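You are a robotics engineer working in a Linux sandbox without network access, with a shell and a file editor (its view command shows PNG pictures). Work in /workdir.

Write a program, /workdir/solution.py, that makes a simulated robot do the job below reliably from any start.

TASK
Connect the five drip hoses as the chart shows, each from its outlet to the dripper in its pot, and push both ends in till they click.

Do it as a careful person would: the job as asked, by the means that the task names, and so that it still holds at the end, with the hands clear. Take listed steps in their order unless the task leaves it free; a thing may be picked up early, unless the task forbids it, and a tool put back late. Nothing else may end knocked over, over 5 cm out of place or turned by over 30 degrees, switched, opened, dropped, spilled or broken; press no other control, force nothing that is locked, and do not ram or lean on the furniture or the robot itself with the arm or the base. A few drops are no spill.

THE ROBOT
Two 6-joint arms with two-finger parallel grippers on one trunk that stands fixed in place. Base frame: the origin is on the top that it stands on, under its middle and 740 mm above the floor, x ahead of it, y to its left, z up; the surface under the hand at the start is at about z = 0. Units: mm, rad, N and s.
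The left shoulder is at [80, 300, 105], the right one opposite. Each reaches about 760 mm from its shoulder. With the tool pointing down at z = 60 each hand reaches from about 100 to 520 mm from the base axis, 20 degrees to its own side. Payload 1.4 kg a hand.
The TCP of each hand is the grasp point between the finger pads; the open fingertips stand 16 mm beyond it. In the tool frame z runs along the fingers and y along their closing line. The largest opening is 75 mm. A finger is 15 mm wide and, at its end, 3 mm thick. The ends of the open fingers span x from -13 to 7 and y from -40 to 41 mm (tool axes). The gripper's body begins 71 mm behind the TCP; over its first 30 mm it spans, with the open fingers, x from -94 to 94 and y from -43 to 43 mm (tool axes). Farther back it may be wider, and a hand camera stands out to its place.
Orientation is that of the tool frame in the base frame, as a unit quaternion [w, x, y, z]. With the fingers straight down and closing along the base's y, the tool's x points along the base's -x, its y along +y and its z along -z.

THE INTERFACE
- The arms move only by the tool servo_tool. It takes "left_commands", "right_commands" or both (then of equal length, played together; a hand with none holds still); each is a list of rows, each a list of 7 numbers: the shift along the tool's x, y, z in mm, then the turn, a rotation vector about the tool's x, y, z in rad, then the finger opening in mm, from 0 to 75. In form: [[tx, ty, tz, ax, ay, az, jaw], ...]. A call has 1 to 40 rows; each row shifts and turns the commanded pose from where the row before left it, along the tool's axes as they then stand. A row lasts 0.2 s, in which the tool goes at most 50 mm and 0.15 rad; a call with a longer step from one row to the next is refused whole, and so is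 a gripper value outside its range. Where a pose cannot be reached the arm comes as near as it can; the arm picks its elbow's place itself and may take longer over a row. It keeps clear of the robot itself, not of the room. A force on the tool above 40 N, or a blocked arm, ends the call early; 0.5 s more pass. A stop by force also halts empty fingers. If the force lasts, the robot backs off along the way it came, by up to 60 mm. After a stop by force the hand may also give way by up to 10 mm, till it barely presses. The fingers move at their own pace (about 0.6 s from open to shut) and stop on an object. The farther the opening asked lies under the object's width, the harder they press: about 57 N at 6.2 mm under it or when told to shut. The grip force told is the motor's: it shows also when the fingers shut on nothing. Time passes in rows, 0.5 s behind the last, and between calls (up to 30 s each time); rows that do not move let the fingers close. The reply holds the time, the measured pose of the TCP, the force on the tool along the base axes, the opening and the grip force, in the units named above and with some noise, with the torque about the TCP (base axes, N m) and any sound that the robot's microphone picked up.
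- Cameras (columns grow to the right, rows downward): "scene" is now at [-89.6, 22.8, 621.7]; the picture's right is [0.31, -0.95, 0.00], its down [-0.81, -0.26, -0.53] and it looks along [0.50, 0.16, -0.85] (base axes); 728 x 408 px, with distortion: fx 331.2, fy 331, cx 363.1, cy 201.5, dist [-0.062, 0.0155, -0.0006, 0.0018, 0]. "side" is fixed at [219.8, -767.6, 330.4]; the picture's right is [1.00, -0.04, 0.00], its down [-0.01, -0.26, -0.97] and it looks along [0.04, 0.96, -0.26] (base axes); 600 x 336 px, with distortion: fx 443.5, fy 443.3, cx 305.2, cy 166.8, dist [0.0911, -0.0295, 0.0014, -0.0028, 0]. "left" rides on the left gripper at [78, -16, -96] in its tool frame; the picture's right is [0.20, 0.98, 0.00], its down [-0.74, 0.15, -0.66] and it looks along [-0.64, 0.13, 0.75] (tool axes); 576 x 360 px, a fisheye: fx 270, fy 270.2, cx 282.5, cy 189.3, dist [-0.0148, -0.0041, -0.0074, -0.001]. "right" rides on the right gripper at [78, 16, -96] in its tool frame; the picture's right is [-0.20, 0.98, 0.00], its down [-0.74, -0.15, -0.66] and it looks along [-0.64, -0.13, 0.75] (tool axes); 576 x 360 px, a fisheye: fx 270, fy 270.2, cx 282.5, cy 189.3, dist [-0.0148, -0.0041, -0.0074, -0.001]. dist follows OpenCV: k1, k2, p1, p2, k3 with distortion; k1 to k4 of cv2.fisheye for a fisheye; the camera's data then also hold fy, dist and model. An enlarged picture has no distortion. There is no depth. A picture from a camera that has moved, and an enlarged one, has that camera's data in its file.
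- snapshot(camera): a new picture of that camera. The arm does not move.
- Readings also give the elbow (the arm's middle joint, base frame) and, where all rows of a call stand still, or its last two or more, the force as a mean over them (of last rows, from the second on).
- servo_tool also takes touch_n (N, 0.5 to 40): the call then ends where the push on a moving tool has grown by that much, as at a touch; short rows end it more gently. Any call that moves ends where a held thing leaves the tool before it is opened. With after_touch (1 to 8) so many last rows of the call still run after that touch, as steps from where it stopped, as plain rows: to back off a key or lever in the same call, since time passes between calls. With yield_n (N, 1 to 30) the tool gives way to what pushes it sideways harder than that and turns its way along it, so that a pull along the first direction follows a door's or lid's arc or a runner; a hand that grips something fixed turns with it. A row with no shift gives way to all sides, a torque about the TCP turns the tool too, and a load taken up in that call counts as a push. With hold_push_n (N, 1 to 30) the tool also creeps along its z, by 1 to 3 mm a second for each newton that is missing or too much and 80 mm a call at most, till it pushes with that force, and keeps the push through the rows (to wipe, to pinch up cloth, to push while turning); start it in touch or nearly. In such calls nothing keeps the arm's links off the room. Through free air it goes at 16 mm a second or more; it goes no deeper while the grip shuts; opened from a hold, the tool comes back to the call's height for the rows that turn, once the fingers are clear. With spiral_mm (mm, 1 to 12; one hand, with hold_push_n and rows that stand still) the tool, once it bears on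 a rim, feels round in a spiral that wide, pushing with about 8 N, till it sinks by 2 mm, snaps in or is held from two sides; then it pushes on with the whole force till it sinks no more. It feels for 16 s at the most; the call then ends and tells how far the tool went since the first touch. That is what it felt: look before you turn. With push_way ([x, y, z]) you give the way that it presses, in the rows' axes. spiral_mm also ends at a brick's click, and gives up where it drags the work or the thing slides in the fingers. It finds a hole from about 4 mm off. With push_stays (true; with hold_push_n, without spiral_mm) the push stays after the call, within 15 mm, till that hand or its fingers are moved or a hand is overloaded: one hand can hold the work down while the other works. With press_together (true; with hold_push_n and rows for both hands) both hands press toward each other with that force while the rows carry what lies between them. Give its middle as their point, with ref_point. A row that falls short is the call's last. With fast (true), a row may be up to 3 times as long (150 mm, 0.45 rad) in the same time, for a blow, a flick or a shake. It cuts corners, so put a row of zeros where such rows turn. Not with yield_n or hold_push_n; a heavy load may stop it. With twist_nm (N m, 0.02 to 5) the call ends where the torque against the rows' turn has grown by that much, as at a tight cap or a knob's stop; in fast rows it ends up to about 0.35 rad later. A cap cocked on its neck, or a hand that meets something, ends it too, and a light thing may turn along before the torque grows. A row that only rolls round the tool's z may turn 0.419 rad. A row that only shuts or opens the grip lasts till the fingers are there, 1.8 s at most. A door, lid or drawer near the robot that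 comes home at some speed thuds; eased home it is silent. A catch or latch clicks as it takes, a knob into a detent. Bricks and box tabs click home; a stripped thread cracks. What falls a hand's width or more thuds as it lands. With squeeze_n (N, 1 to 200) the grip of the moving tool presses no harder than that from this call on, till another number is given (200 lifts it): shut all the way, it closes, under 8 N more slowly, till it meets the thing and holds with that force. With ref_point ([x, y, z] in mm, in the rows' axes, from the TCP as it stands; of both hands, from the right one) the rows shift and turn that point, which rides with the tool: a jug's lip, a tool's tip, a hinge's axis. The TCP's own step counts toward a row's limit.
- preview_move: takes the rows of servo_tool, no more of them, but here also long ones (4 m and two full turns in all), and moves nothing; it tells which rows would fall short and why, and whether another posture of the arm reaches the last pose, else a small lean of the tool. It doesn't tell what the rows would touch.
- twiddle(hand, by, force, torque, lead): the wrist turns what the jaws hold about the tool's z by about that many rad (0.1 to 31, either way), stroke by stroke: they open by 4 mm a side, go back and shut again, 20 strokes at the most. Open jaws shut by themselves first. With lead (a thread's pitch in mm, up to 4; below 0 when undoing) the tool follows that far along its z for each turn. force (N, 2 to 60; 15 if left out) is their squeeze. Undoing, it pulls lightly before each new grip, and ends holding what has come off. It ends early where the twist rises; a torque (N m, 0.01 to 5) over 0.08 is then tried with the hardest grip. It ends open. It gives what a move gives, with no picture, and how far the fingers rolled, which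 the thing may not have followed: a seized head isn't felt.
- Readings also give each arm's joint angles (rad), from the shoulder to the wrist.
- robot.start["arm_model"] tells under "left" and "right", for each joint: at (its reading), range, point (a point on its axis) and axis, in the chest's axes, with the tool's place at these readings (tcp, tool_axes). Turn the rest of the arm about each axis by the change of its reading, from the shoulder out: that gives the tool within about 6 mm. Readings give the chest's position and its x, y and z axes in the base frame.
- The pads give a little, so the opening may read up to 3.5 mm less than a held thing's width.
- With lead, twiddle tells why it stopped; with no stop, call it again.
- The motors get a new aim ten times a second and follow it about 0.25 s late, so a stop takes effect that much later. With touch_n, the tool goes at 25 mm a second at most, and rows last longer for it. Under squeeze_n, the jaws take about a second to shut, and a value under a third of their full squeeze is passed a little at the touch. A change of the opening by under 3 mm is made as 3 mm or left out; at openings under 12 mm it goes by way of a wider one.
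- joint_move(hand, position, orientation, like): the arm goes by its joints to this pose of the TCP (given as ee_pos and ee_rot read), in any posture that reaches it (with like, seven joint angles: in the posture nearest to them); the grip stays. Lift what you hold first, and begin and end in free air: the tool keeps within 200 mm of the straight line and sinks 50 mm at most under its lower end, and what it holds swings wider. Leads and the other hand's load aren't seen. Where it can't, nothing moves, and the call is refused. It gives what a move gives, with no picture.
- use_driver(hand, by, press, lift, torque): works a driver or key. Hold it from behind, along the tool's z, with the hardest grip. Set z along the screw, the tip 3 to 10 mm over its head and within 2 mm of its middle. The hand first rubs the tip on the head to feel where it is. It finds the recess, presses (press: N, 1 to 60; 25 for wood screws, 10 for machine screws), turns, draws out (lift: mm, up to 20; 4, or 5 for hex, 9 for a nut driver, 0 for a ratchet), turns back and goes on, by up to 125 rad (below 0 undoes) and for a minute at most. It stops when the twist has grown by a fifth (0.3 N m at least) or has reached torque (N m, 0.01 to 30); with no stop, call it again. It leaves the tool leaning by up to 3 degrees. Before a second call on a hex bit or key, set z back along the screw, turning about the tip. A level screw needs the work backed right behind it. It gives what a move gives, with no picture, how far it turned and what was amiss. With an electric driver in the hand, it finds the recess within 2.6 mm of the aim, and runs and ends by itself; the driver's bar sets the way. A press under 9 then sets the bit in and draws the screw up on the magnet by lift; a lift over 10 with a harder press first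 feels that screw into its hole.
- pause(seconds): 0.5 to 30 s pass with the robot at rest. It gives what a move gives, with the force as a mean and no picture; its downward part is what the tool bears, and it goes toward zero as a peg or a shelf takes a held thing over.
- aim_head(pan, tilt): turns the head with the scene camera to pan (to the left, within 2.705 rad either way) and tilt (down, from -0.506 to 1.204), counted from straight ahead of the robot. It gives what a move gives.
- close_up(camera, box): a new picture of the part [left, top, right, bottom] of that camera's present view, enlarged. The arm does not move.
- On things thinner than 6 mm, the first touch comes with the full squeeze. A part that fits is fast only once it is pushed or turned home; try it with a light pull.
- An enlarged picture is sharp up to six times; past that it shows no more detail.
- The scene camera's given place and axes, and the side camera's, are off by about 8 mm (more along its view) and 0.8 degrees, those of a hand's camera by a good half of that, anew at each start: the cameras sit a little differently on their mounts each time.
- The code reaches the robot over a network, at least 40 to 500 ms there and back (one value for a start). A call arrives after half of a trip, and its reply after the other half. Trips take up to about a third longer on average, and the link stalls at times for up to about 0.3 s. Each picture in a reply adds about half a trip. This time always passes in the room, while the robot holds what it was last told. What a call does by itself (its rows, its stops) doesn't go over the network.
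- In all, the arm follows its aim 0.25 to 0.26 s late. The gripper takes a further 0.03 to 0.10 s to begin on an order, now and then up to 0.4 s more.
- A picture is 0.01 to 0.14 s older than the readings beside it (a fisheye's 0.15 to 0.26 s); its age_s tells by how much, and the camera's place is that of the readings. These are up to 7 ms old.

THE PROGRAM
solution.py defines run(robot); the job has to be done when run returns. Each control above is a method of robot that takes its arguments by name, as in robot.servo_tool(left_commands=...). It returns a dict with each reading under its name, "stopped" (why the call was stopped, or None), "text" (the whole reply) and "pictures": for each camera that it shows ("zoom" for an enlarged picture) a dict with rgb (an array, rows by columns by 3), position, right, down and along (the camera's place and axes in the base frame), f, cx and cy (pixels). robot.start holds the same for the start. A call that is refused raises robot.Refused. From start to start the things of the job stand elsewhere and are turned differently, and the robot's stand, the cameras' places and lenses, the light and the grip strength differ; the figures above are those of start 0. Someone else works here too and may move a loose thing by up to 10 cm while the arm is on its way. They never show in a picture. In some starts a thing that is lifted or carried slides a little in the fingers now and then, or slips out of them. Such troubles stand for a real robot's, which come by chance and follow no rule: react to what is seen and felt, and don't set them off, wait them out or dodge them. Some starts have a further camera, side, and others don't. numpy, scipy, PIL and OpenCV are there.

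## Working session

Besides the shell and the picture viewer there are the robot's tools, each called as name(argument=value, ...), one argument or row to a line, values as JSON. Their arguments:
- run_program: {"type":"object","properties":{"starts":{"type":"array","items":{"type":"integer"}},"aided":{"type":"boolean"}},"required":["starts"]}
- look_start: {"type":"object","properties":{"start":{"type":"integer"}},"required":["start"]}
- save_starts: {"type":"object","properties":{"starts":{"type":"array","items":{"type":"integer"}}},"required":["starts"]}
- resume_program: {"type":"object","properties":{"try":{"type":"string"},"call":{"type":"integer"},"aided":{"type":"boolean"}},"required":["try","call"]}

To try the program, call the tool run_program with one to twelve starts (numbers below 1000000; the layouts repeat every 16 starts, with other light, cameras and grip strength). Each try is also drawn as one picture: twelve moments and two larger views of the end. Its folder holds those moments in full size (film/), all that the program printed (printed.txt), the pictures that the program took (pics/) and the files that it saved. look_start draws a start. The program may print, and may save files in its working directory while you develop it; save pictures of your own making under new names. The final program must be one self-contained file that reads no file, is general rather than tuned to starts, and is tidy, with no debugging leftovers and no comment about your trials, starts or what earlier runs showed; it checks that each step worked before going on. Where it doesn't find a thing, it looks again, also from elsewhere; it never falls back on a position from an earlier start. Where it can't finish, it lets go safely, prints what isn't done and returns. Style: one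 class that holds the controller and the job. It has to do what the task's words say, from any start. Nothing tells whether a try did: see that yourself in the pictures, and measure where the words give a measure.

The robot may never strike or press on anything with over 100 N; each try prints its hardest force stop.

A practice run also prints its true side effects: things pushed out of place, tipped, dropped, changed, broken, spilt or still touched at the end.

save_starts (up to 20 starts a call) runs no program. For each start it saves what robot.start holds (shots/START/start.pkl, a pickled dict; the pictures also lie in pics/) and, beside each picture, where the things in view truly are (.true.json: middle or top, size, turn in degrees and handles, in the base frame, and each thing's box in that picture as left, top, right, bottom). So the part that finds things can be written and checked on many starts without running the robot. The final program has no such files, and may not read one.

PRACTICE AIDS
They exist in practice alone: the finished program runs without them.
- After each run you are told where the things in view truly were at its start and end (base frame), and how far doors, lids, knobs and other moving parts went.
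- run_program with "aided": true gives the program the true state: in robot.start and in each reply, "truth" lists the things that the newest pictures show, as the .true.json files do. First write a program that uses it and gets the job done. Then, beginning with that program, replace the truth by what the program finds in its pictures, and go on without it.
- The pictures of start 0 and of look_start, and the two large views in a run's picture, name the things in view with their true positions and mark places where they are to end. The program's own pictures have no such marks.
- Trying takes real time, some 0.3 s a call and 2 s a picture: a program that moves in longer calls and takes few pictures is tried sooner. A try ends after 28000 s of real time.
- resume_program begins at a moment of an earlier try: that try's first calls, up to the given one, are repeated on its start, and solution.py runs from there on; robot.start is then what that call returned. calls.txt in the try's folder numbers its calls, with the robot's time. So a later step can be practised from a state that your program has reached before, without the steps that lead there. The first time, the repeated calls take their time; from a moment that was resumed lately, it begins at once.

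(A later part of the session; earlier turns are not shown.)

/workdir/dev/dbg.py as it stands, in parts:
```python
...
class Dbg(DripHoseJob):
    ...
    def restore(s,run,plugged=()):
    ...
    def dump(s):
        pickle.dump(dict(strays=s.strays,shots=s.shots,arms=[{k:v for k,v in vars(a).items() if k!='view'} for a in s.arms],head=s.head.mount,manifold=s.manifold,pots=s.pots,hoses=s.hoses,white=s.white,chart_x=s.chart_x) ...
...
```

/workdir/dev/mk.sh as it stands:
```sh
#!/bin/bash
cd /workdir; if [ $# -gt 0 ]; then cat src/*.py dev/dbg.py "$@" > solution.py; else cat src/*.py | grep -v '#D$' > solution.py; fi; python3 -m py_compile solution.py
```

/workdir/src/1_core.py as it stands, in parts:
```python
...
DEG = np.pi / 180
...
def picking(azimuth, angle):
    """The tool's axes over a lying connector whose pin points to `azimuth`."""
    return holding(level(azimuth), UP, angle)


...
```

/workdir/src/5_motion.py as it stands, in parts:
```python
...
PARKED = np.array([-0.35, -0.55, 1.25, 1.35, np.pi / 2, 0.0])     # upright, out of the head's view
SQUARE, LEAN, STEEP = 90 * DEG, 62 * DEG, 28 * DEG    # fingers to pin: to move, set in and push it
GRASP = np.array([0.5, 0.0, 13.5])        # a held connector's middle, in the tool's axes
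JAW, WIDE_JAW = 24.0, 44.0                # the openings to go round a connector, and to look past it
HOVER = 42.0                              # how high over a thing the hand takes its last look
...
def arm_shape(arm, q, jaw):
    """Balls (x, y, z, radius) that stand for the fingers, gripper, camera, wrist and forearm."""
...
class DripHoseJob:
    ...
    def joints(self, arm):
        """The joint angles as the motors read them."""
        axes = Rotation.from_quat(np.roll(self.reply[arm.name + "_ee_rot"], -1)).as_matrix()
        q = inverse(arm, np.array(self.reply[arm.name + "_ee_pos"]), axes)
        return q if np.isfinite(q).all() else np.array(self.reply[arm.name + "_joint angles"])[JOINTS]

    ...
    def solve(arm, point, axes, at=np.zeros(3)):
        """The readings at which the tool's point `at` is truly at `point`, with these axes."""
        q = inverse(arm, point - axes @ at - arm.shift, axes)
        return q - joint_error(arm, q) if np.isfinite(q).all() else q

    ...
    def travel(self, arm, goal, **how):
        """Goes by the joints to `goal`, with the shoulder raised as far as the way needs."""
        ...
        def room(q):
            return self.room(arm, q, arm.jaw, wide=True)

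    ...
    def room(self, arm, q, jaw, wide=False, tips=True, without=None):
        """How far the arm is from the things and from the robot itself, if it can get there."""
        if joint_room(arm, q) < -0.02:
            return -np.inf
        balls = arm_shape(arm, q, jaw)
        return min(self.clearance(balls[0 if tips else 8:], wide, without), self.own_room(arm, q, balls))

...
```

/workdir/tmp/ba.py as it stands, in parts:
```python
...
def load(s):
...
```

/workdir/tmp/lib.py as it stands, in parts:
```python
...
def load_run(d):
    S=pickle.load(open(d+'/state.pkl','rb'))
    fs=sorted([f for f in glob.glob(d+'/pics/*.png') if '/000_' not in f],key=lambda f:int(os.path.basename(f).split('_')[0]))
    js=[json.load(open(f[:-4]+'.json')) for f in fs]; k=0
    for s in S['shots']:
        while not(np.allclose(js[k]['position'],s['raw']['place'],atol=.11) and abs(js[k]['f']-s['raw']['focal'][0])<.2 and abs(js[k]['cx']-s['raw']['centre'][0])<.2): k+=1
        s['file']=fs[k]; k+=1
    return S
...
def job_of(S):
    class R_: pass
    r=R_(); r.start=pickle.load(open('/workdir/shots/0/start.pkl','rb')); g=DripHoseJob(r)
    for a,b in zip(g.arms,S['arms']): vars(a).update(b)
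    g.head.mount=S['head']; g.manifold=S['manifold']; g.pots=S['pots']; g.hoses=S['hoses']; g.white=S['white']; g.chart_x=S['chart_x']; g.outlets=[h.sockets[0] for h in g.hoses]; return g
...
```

View /workdir/runs/052_start234/film.png

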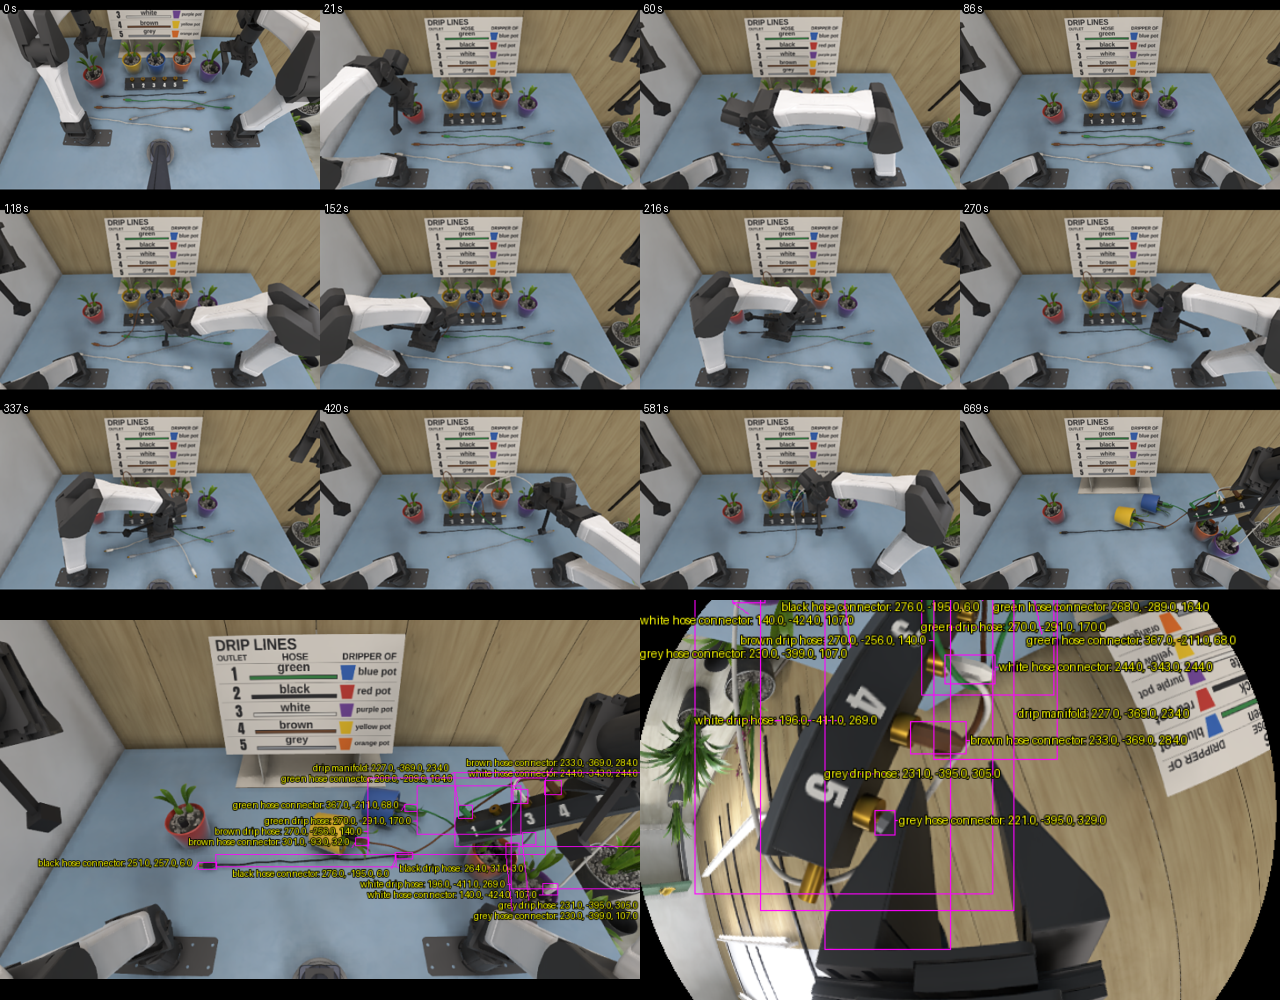

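```bash
cd /workdir; cat tmp/show.py; cat tmp/tops.py; sed -n '/\[43[0-9] /,$p' runs/052_start234/log.txt | cut -c1-200 | head -40; ls runs/052_start234/pics | tail -12; ls runs/052_start234/film
```

```text
exec(open('/workdir/tmp/lib.py').read())
# usage: show.py run cols width tag1,tag2 [slice]
r=sorted(glob.glob('/workdir/runs/'+sys.argv[1]+'*'))[-1]; S=load_run(r); tags=sys.argv[4].split(','); W=int(sys.argv[3]); ims=[]
L=[s for s in S['shots'] if (s['zoom'] or s['tag']=='pick') and any(s['tag'].startswith(t) for t in tags)]
if len(sys.argv)>5: L=eval('L['+sys.argv[5]+']')
for s in L:
    im=cv2.imread(s['file']); k=W/im.shape[1]; im=cv2.resize(im,None,fx=k,fy=k,interpolation=cv2.INTER_AREA)
    if s['cam']!='scene': im=im[::-1,::-1].copy()
    cv2.putText(im,'%d %s'%(s['n'],s['tag']),(3,14),0,.45,(0,255,255),1); ims.append(im)
sheet(ims,int(sys.argv[2]))
exec(open('/workdir/tmp/lib.py').read())
# usage: tops.py run cols mm_per_px n1,n2,...   top views of the table scans that end at about these calls
r=sorted(glob.glob('/workdir/runs/'+sys.argv[1]+'*'))[-1]; S=load_run(r)
L=[s for s in S['shots'] if s['tag']=='table' and s['zoom'] and s['cam']=='scene']
grid=grid_round(np.array([290,0,6.]),(230,420),float(sys.argv[3])); ims=[]
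def wide(s): return s['raw']['focal'][0]<560
pairs=[(a,b) for a,b in zip(L,L[1:]) if b['n']==a['n']+1 and abs(a['raw']['focal'][0]-b['raw']['focal'][0])<40 and a['raw']['centre'][0]<b['raw']['centre'][0]-150]
for n in map(int,sys.argv[4].split(',')):
    a,b=min(pairs,key=lambda p:abs(p[1]['n']-n))
    i=[sample(sv(s).rgb,project(sv(s),grid)) for s in (a,b)]
    im=bgr(np.where((grid[...,1:2]<0),i[0],i[1])[::-1,::-1]); cv2.putText(im,str(b['n']),(3,20),0,.7,(0,255,255),2); ims.append(im)
sheet(ims,int(sys.argv[2]))
[430 629] tilt 
[432 633] push 16 1 0  off [-4.1  0.5 -5.8] w 10.8 F [-1.8, 2.3, 13.4]
[433 633] !! servo_tool None snap
[433 636] push 28 2 0  off [ -4.6   0.3 -11.1] w 10.8 F [2.8, -2.8, 17.1]
[439 646] digits [-0. -0.  0.]
[441 646] green 0 []
[441 646] black 0 [(274, -192, -86, 1.02, 0), (247, 262, 94, 1.02, 0)]
[441 646] white 0 []
[441 646] brown 0 []
[441 646] grey 0 []
[441 646] == black right PLUG outlet 2 [ 274.7 -192.2    6. ] 10
[442 652] NOTE stray [-0.  -0.1 -0.   0.2  0.4  0. ] 88.2
[443 652] !! joint_move stopped (right hand): the held thing left the tool; the commanded pose is now the measured one None
[443 653] FAIL The black hose the right arm was held back
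[446 661] NOTE stray [0.1 0.1 0.  0.2 0.1 0. ] 69.8
[446 661] FAIL Parking the right arm was held back
[447 661] !! servo_tool stopped in row 4 (right hand): the arm was blocked; the commanded pose is now the measured one None
[447 663] FAIL Parking the right arm stopped: stopped in row 4 (right hand): the arm was blocked; the commanded pose is now the measured one
[448 663] !! servo_tool stopped in row 2 (right hand): the force on the tool passed its limit at 40 N (the readings are from after the stop); the commanded pose is now the measured one None
[448 664] FAIL Parking the right arm stopped: stopped in row 2 (right hand): the force on the tool passed its limit at 40 N (the readings are from after the stop); the commanded pose is now the measur
[448 664] FAIL Connecting the right arm cannot be parked
[448 664] FAIL Letting go a pose is out of reach
[449 666] NOTE stray [0.2 0.  0.1 0.2 0.1 0. ] 73.2
[449 666] FAIL Parking the right arm was held back
[450 666] !! servo_tool stopped in row 4 (right hand): the arm was blocked; the commanded pose is now the measured one None
[450 668] FAIL Parking the right arm stopped: stopped in row 4 (right hand): the arm was blocked; the commanded pose is now the measured one
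[451 668] !! servo_tool stopped in row 5 (right hand): the force on the tool passed its limit at 40 N (the readings are from after the stop); the commanded pose is now the measured one None
[451 669] FAIL Parking the right arm stopped: stopped in row 5 (right hand): the force on the tool passed its limit at 40 N (the readings are from after the stop); the commanded pose is now the measur
[451 669] FAIL Parking the right arm cannot be parked
466_zoom.json
466_zoom.png
475_zoom.json
475_zoom.png
485_zoom.json
485_zoom.png
486_zoom.json
486_zoom.png
487_zoom.json
487_zoom.png
500_zoom.json
500_zoom.png
00_0s.png
01_21s.png
02_60s.png
03_86s.png
04_118s.png
05_152s.png
06_216s.png
07_270s.png
08_337s.png
09_420s.png
10_581s.png
11_669s.png
```

```bash
cd /workdir; python3 tmp/show.py 052_start234 2 700 table -3: ; sed -n '/\[43[3-9] /,/\[441/p' runs/052_start234/log.txt | head; sed -n 432,446p runs/052_start234/calls.txt | cut -c1-260
```

```text
[433 633] !! servo_tool None snap
[433 636] push 28 2 0  off [ -4.6   0.3 -11.1] w 10.8 F [2.8, -2.8, 17.1]
[439 646] digits [-0. -0.  0.]
[441 646] green 0 []
432 633.2 s servo_tool
433 635.6 s servo_tool
434 637.1 s servo_tool
435 638.5 s servo_tool
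436 640.9 s servo_tool
437 644.7 s servo_tool
438 645.6 s joint_move
439 645.6 s close_up
440 645.8 s close_up
441 645.8 s close_up
442 652.1 s servo_tool
443 653.2 s joint_move
444 654.0 s servo_tool
445 655.6 s servo_tool
446 661.0 s servo_tool
```

View /workdir/tmp/a.png

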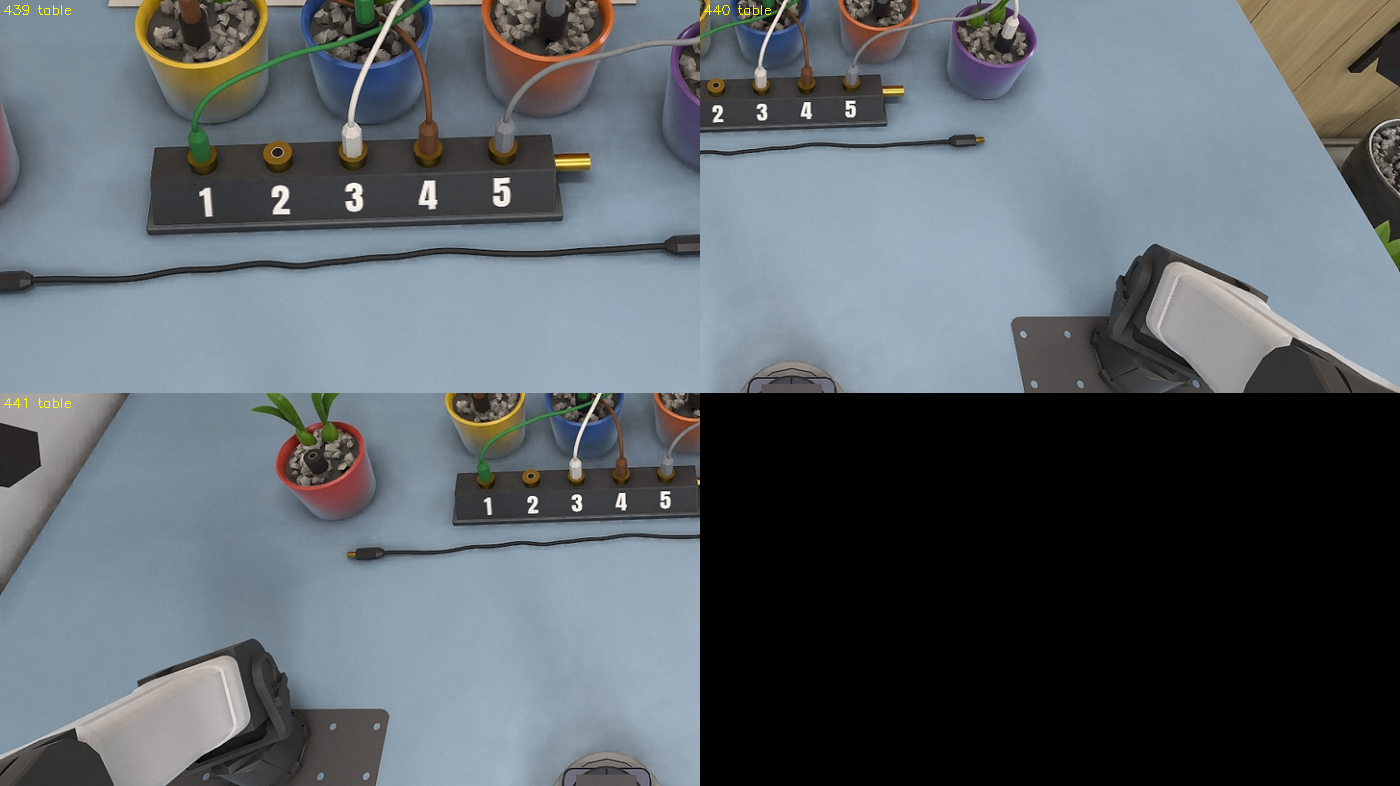

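```bash
cd /workdir; sed -n 202,212p runs/052_start223/calls.txt | cut -c1-260; sed -n 283,292p runs/052_start232/calls.txt | cut -c1-260; grep -n -A3 'NOTE stray' runs/052_start223/log.txt runs/052_start232/log.txt | cut -c1-250; grep -B8 'NOTE stray' runs/052_start232/log.txt | cut -c1-200; cat dev/x12.py
```

```text
202 300.1 s close_up
203 300.3 s close_up
204 302.0 s close_up
205 303.2 s servo_tool
206 304.1 s joint_move
207 304.9 s servo_tool
208 306.3 s servo_tool
209 307.4 s servo_tool
210 308.2 s joint_move
211 308.4 s close_up
212 308.6 s close_up
283 438.6 s close_up
284 438.9 s close_up
285 440.4 s close_up
286 441.9 s servo_tool
287 442.8 s joint_move
288 443.6 s servo_tool
289 445.1 s servo_tool
290 446.4 s servo_tool
291 447.2 s joint_move
292 447.4 s close_up
runs/052_start223/log.txt:93:[205 303] NOTE stray [-1.  -1.1 -0.5  0.3  0.7 -1.5] 547.4
runs/052_start223/log.txt-94-[206 304] FAIL The green hose the left arm was held back
runs/052_start223/log.txt-95-[211 308] digits [ 0.2 -0.4  0. ]
runs/052_start223/log.txt-96-[213 308] green 0 [(201, -50, -138, 0.99, 0)]
--
runs/052_start232/log.txt:149:[286 442] NOTE stray [-1.  -1.  -0.7  0.  -0.5  0.6] 386.2
runs/052_start232/log.txt-150-[287 443] FAIL The brown hose the left arm was held back
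runs/052_start232/log.txt-151-[292 447] digits [-0.3 -0.1  0. ]
runs/052_start232/log.txt-152-[294 447] green 31 [(293, 174, 104, 1.13, 0), (401, -266, -75, 1.01, 0)]
[276 429] push 28 2 0  off [-4.8 -0.  -9.4] w 11.0 F [0.6, 1.3, 15.0]
[282 438] digits [-0.3 -0.1  0. ]
[284 438] green 24 [(293, 174, 104, 1.12, 0), (401, -266, -75, 1.0, 0)]
[284 438] black 5 [(376, -204, -87, 0.95, 35), (355, 248, 92, 0.94, 0)]
[284 438] white 0 []
[284 438] brown 0 [(272, 287, 115, 1.13, 0)]
[284 438] grey 0 []
[285 438] == brown left PLUG the yellow pot [272.3 287.5   6. ] -10
[286 442] NOTE stray [-1.  -1.  -0.7  0.  -0.5  0.6] 386.2
def run(robot):
    g=Dbg(robot); g.restore('046_start194'); g.manifold=None
    g.place_manifold(digit_row(g.look(g.head,np.array([318,71,0])+(110,220,0)*CUBE)))
    g.maxfail=1; g.nstep=19
    try: g.connect_all()
    except Exception: g.say(traceback.format_exc()); print(traceback.format_exc()[-300:])
    g.dump()
```

```bash
cd /workdir; cat > dev/x13.py <<'E'
def run(robot):
    g=Dbg(robot); g.restore('052_start223',plugged=('outlet 3','the purple pot','outlet 1'))
    arm=g.arms[0]
    q=g.solve(arm,np.array([201.6,-50,6+HOVER]),picking(-138*DEG,LEAN),GRASP)
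    print(g.joints(arm),arm.command,q,[round(g.room(arm,x,44,wide=True)) for x in np.linspace(PARKED,q,10)])
    r0=g.robot.servo_tool
    class R:
        Refused=robot.Refused
        def __getattr__(_,n): return getattr(old,n)
        def servo_tool(_,**k):
            rows=k['left_commands']; print(len(rows),np.round(rows[:5],2)); print(old.preview_move(**k)['text'][:600]); r=r0(**k); print(r['text'][:500]); return r
    old=g.robot; g.robot=R()
    try: g.travel(arm,q,jaw=WIDE_JAW,rest=1)
    except Exception as e: print(e)
E
dev/mk.sh dev/x13.py
```

```text
(no output)
```

resume_program(
  try="052_start223",
  call=204,
  aided=true,
)

```text
start 223: the program ran to its end; ended at 306 s after 7 calls; force stops 0; side effects: none; picture: runs/053_start223/film.png
truly, at the start (base frame, mm): green drip hose middle [311.0, 114.0, 3.0]; green hose connector middle [338.0, 339.0, 6.0], turned 173.0 degrees; green hose connector middle [285.0, -111.0, 6.0], turned 173.0 degrees; black drip hose middle [360.0, 6.0, 3.0]; black hose connector middle [346.0, 233.0, 6.0], turned -177.0 degrees; black hose connector middle [375.0, -220.0, 6.0], turned -180.0 degrees; white drip hose middle [168.0, 33.0, 3.0]; white hose connector middle [208.0, 257.0, 6.0], turned 169.0 degrees; white hose connector middle [128.0, -190.0, 6.0], turned 169.0 degrees; brown drip hose middle [374.0, 63.0, 3.0]; brown hose connector middle [388.0, 289.0, 6.0], turned 178.0 degrees; brown hose connector middle [363.0, -163.0, 6.0], turned -101.0 degrees; grey drip hose middle [268.0, 100.0, 3.0]; grey hose connector middle [286.0, 326.0, 6.0], turned 175.0 degrees; grey hose connector middle [249.0, -125.0, 6.0], turned 175.0 degrees; purple orchid pot middle [460.0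, -236.0, 74.0], turned -103.0 degrees
truly, at the end (base frame, mm): green drip hose middle [365.0, 45.0, 49.0]; green hose connector middle [418.0, 135.0, 53.0], turned -10.0 degrees; green hose connector middle [198.0, -50.0, 6.0], turned 131.0 degrees; black drip hose middle [360.0, 6.0, 3.0]; black hose connector middle [346.0, 233.0, 6.0], turned -176.0 degrees; black hose connector middle [375.0, -220.0, 6.0], turned -177.0 degrees; white drip hose middle [486.0, -99.0, 135.0]; white hose connector middle [417.0, 35.0, 53.0], turned -11.0 degrees; white hose connector middle [441.0, -231.0, 107.0], turned -169.0 degrees; brown drip hose middle [375.0, 63.0, 3.0]; brown hose connector middle [388.0, 289.0, 6.0], turned 177.0 degrees; brown hose connector middle [363.0, -163.0, 6.0], turned -125.0 degrees; grey drip hose middle [268.0, 100.0, 3.0]; grey hose connector middle [286.0, 326.0, 6.0], turned 175.0 degrees; grey hose connector middle [249.0, -125.0, 6.0], turned 175.0 degrees
[-0.4 -0.5  1.2  1.3  1.6 -0. ] [-0.3 -0.6  1.2  1.4  1.6  0. ] [0.8 0.4 1.8 1.  1.1 1.6] [119, 129, 143, 136, 105, 88, 47, 29, 0, 37]
24 [[  0.2  -0.1 -36.3   0.   -0.1  -0.   44. ]
 [  0.1  -0.6 -36.4   0.   -0.1   0.   44. ]
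 [  3.7 -16.6  23.2   0.1   0.1  -0.1  44. ]
 [  5.3 -17.   22.7   0.1   0.1  -0.1  44. ]
 [  7.1 -17.1  22.4   0.1   0.1  -0.1  44. ]]
every row is in reach
t: 305.0
left_ee_pos: [199.9, 349.8, 424.7]
left_ee_rot: [0.564, -0.136, 0.808, 0.1]
left_wrist_force: [0.1, 0.1, -1.9]
left_ft_torque: [0.02, 0.02, -0.02]
left_grip_width: 44.0
left_grasp_force: 0.1
left_joint angles: [-0.29, -0.677, 0.0, 1.255, 1.346, 1.62, 0.009]
left_elbow: [-79.0, 258.0, 311.0]
left hand out of reach, approached as far as the arm can: row 2 (row 2: the arm can't take that pose from this posture; short by 27.0 mm and 0.087 rad)
right_ee_pos: [234.6, -364.4, 406.5]
right_ee_r
the left arm was held back
```

```bash
cd /workdir; cat > tmp/t13.py <<'E'
exec(open('/workdir/tmp/lib.py').read())
# where plugged hoses lie, in the manifold's frame
COL=dict(green=(0,160,0),black=(0,0,0),white=(200,150,0),brown=(20,70,160),grey=(140,140,140))
top=np.full((520,900,3),255,np.uint8); side=np.full((300,900,3),255,np.uint8); prof=np.full((300,900,3),255,np.uint8)
D=[]
for r in sorted(glob.glob('/workdir/runs/04[2-9]*')+glob.glob('/workdir/runs/05[0-2]*')):
    if not os.path.exists(r+'/state.pkl'): continue
    S=pickle.load(open(r+'/state.pkl','rb')); m=S['manifold']; seen={}
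    for s in S['shots']:
        T=s['truth']
        if not T or s['cam']!='scene': continue
        for c in COL:
            h=[t for t in T if t['name']==c+' drip hose']; k=[t for t in T if t['name']==c+' hose connector']
            if h and len(k)==2 and all(t['centre'][2]>50 for t in k) and max(t['centre'][2] for t in k)<120:
                P=np.array(h[0]['corners']); key=(c,tuple(np.round(P[len(P)//2]/25)))
                seen[key]=(c,P,[t['centre'] for t in k])
    for c,P,k in seen.values():
        Q=(P-m.place)@m.axes; D.append((r,c,P,np.array(k),m))
        cv2.polylines(top,[np.int32(np.c_[450+Q[:,0],300-Q[:,1]])],False,COL[c],1,16)
        cv2.polylines(side,[np.int32(np.c_[450+Q[:,0],290-Q[:,2]])],False,COL[c],1,16)
        cv2.polylines(prof,[np.int32(np.c_[450+Q[:,1],290-Q[:,2]])],False,COL[c],1,16)
for im,y in ((top,300),(side,290),(prof,290)):
    for x in range(50,900,100): cv2.line(im,(x,0),(x,600),(230,200,200),1)
    for v in range(-300,301,100): cv2.line(im,(0,y-v),(900,y-v),(230,200,200),1)
print(len(D),len(D[0][2])); pickle.dump(D,open('/workdir/tmp/loops.pkl','wb'))
cv2.imwrite('/workdir/tmp/a.png',np.vstack([top,side,prof]))
E
python3 tmp/t13.py
```

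```text
132 4
```

View /workdir/tmp/a.png

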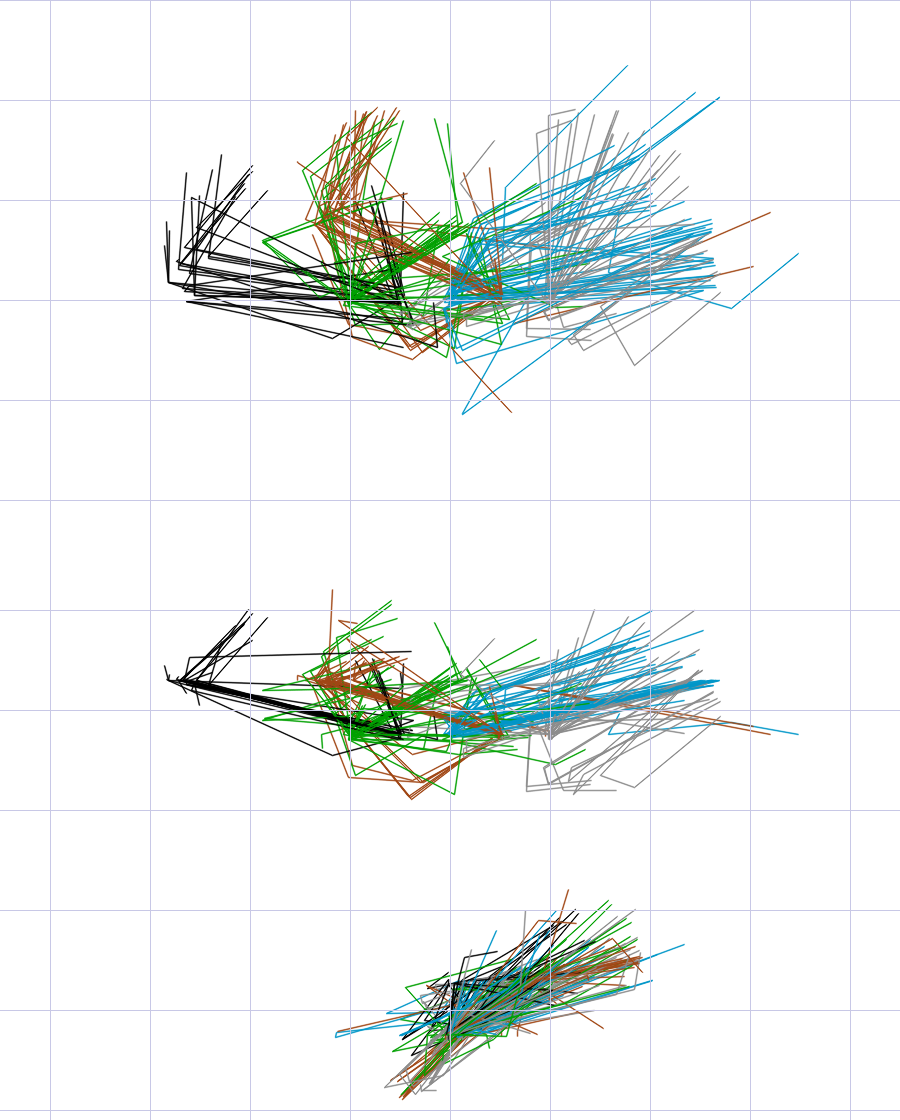

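```bash
cd /workdir; cat > tmp/t14.py <<'E'
exec(open('/workdir/tmp/lib.py').read())
S=load_run('/workdir/runs/052_start234'); g=job_of(S); arm=g.arms[1]; m=g.manifold; print(m.place,m.axes[:,0])
q=g.solve(arm,np.array([274.7,-192.2,6+HOVER]),picking(-86*DEG,LEAN),GRASP)
for x in np.linspace(PARKED,q,12):
    b=arm_shape(arm,x,44); Q=(b[:,:3]-m.place)@m.axes
    print(Q[0],Q[-10],'max back',(Q[:,1]+b[:,3]).max().round(),g.room(arm,x,44,wide=True).round())
s=[s for s in S['shots'] if s['n']==439][0]
for t in s['truth']:
    if 'drip hose' in t['name']: print(t['name'],((np.array(t['corners'])-m.place)@m.axes).round().tolist())
print({k:((p.middle-m.place)@m.axes).round() for k,p in g.pots.items()})
E
python3 tmp/t14.py
```

```text
[324.36  34.79   0.  ] [ 0.04 -1.   -0.  ]
[ 424.77 -106.08  405.39] [ 328.61 -224.61  387.43] max back -82.0 113.0
[421.27 -74.05 372.96] [ 339.35 -204.08  371.54] max back -47.0 116.0
[410.87 -45.84 338.75] [ 345.12 -183.85  354.52] max back -10.0 112.0
[394.89 -22.55 303.46] [ 346.39 -164.51  336.86] max back 18.0 109.0
[374.74  -4.95 267.76] [ 343.65 -146.48  318.96] max back 51.0 86.0
[351.93   6.61 232.25] [ 337.34 -130.02  301.09] max back 72.0 48.0
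[327.93  12.09 197.46] [ 327.85 -115.32  283.41] max back 90.0 13.0
[304.08  11.79 163.88] [ 315.51 -102.54  265.95] max back 100.0 -19.0
[281.59   6.26 131.9 ] [300.61 -91.85 248.66] max back 98.0 -39.0
[261.44  -3.75 101.89] [283.42 -83.48 231.43] max back 85.0 -34.0
[244.39 -17.32  74.14] [264.26 -77.71 214.06] max back 62.0 -21.0
[230.96 -33.46  48.88] [243.57 -74.84 196.36] max back 31.0 -34.0
green drip hose [[87.0, 116.0, 171.0], [-98.0, 2.0, 71.0], [-98.0, 2.0, 76.0], [89.0, 113.0, 153.0]]
black drip hose [[207.0, -59.0, 6.0], [-210.0, -64.0, 6.0], [-210.0, -64.0, 6.0], [207.0, -59.0, 6.0]]
white drip hose [[200.0, 90.0, 175.0], [40.0, 71.0, 118.0], [1.0, 2.0, 76.0], [266.0, 14.0, 130.0]]
brown drip hose [[-92.0, 126.0, 187.0], [-112.0, 88.0, 190.0], [52.0, 1.0, 76.0], [45.0, 42.0, 98.0]]
grey drip hose [[244.0, 76.0, 200.0], [140.0, 70.0, 125.0], [102.0, -0.0, 76.0], [250.0, 22.0, 161.0]]
{'red': array([-272.,   13.,   78.]), 'orange': array([137.,  85.,  78.]), 'yellow': array([-101.,   88.,   78.]), 'blue': array([11., 82., 78.]), 'purple': array([257.,  30.,  78.])}
```

```bash
cd /workdir; python3 tmp/tops.py 052_start226 3 1.6 60,107,183,424,448,474,497,515,542; grep -E '^\[(60|107|424|448|474|497|515|524) .*(green|black|white|grey|brown) [0-9]' runs/052_start226/log.txt | cut -c1-170
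```

```text
[60 86] green 0 [(267, 166, 89, 1.11, 37), (283, -286, -82, 1.07, 0)]
[60 86] black 0 [(321, -184, -81, 1.02, 0), (246, 257, 92, 0.98, 61)]
[60 86] white 13 [(191, 165, 93, 1.03, 0), (243, -283, -85, 0.97, 0)]
[60 86] brown 0 [(194, -127, -95, 1.12, 0), (242, 321, 80, 1.04, 0)]
[60 86] grey 0 [(51, -135, -105, 1.03, 0), (175, 303, 74, 0.97, 0)]
[107 147] green 0 [(268, 160, 87, 1.13, 124), (280, -294, -84, 1.01, 115)]
[107 147] black 30 [(253, 170, 97, 1.01, 194), (291, -278, -70, 0.94, 211)]
[107 147] white 12 [(191, 165, 93, 1.03, 0), (243, -283, -85, 0.98, 0)]
[107 147] brown 0 [(194, -127, -95, 1.11, 0), (242, 321, 80, 1.04, 0)]
[107 147] grey 0 [(51, -135, -105, 1.03, 0), (175, 303, 74, 0.97, 0)]
[424 596] green 0 [(267, 160, 88, 1.13, 118), (280, -294, -84, 1.01, 124)]
[424 596] black 30 [(253, 170, 97, 1.0, 193), (291, -279, -70, 0.93, 217)]
[424 596] white 0 []
[424 596] brown 0 []
[424 596] grey 0 []
[448 629] green 13 [(271, 160, 96, 1.09, 122), (237, -187, -63, 1.06, 89)]
[448 629] black 18 [(254, 172, 107, 1.01, 156), (244, -169, -44, 0.96, 199)]
[448 629] white 0 []
[448 629] brown 0 []
[448 629] grey 0 []
[474 663] green 32 [(276, 42, 74, 1.09, 101), (242, -196, -25, 1.0, 58)]
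[474 663] black 32 [(236, -173, -3, 0.95, 123), (263, 58, 90, 0.95, 162)]
[474 663] white 0 []
[474 663] brown 0 []
[474 663] grey 0 []
[497 693] green 17 [(275, 42, 71, 1.08, 86), (171, -127, -48, 1.07, 106)]
[497 693] black 23 [(173, -109, -29, 0.95, 190), (266, 61, 83, 0.79, 161)]
[497 693] white 0 []
[497 693] brown 0 []
[497 693] grey 0 []
[515 718] green 11 [(275, 42, 71, 1.09, 90), (166, -135, -53, 1.08, 49)]
[515 718] black 22 [(267, 61, 81, 0.98, 169), (169, -111, -24, 0.95, 132)]
[515 718] white 0 []
[515 718] brown 0 []
[515 718] grey 0 []
[524 734] green 12 [(275, 42, 71, 1.08, 90), (166, -135, -56, 1.08, 52)]
[524 734] black 22 [(267, 61, 82, 0.97, 164), (169, -111, -24, 0.95, 133)]
[524 734] white 0 []
[524 734] brown 0 []
[524 734] grey 0 []
```

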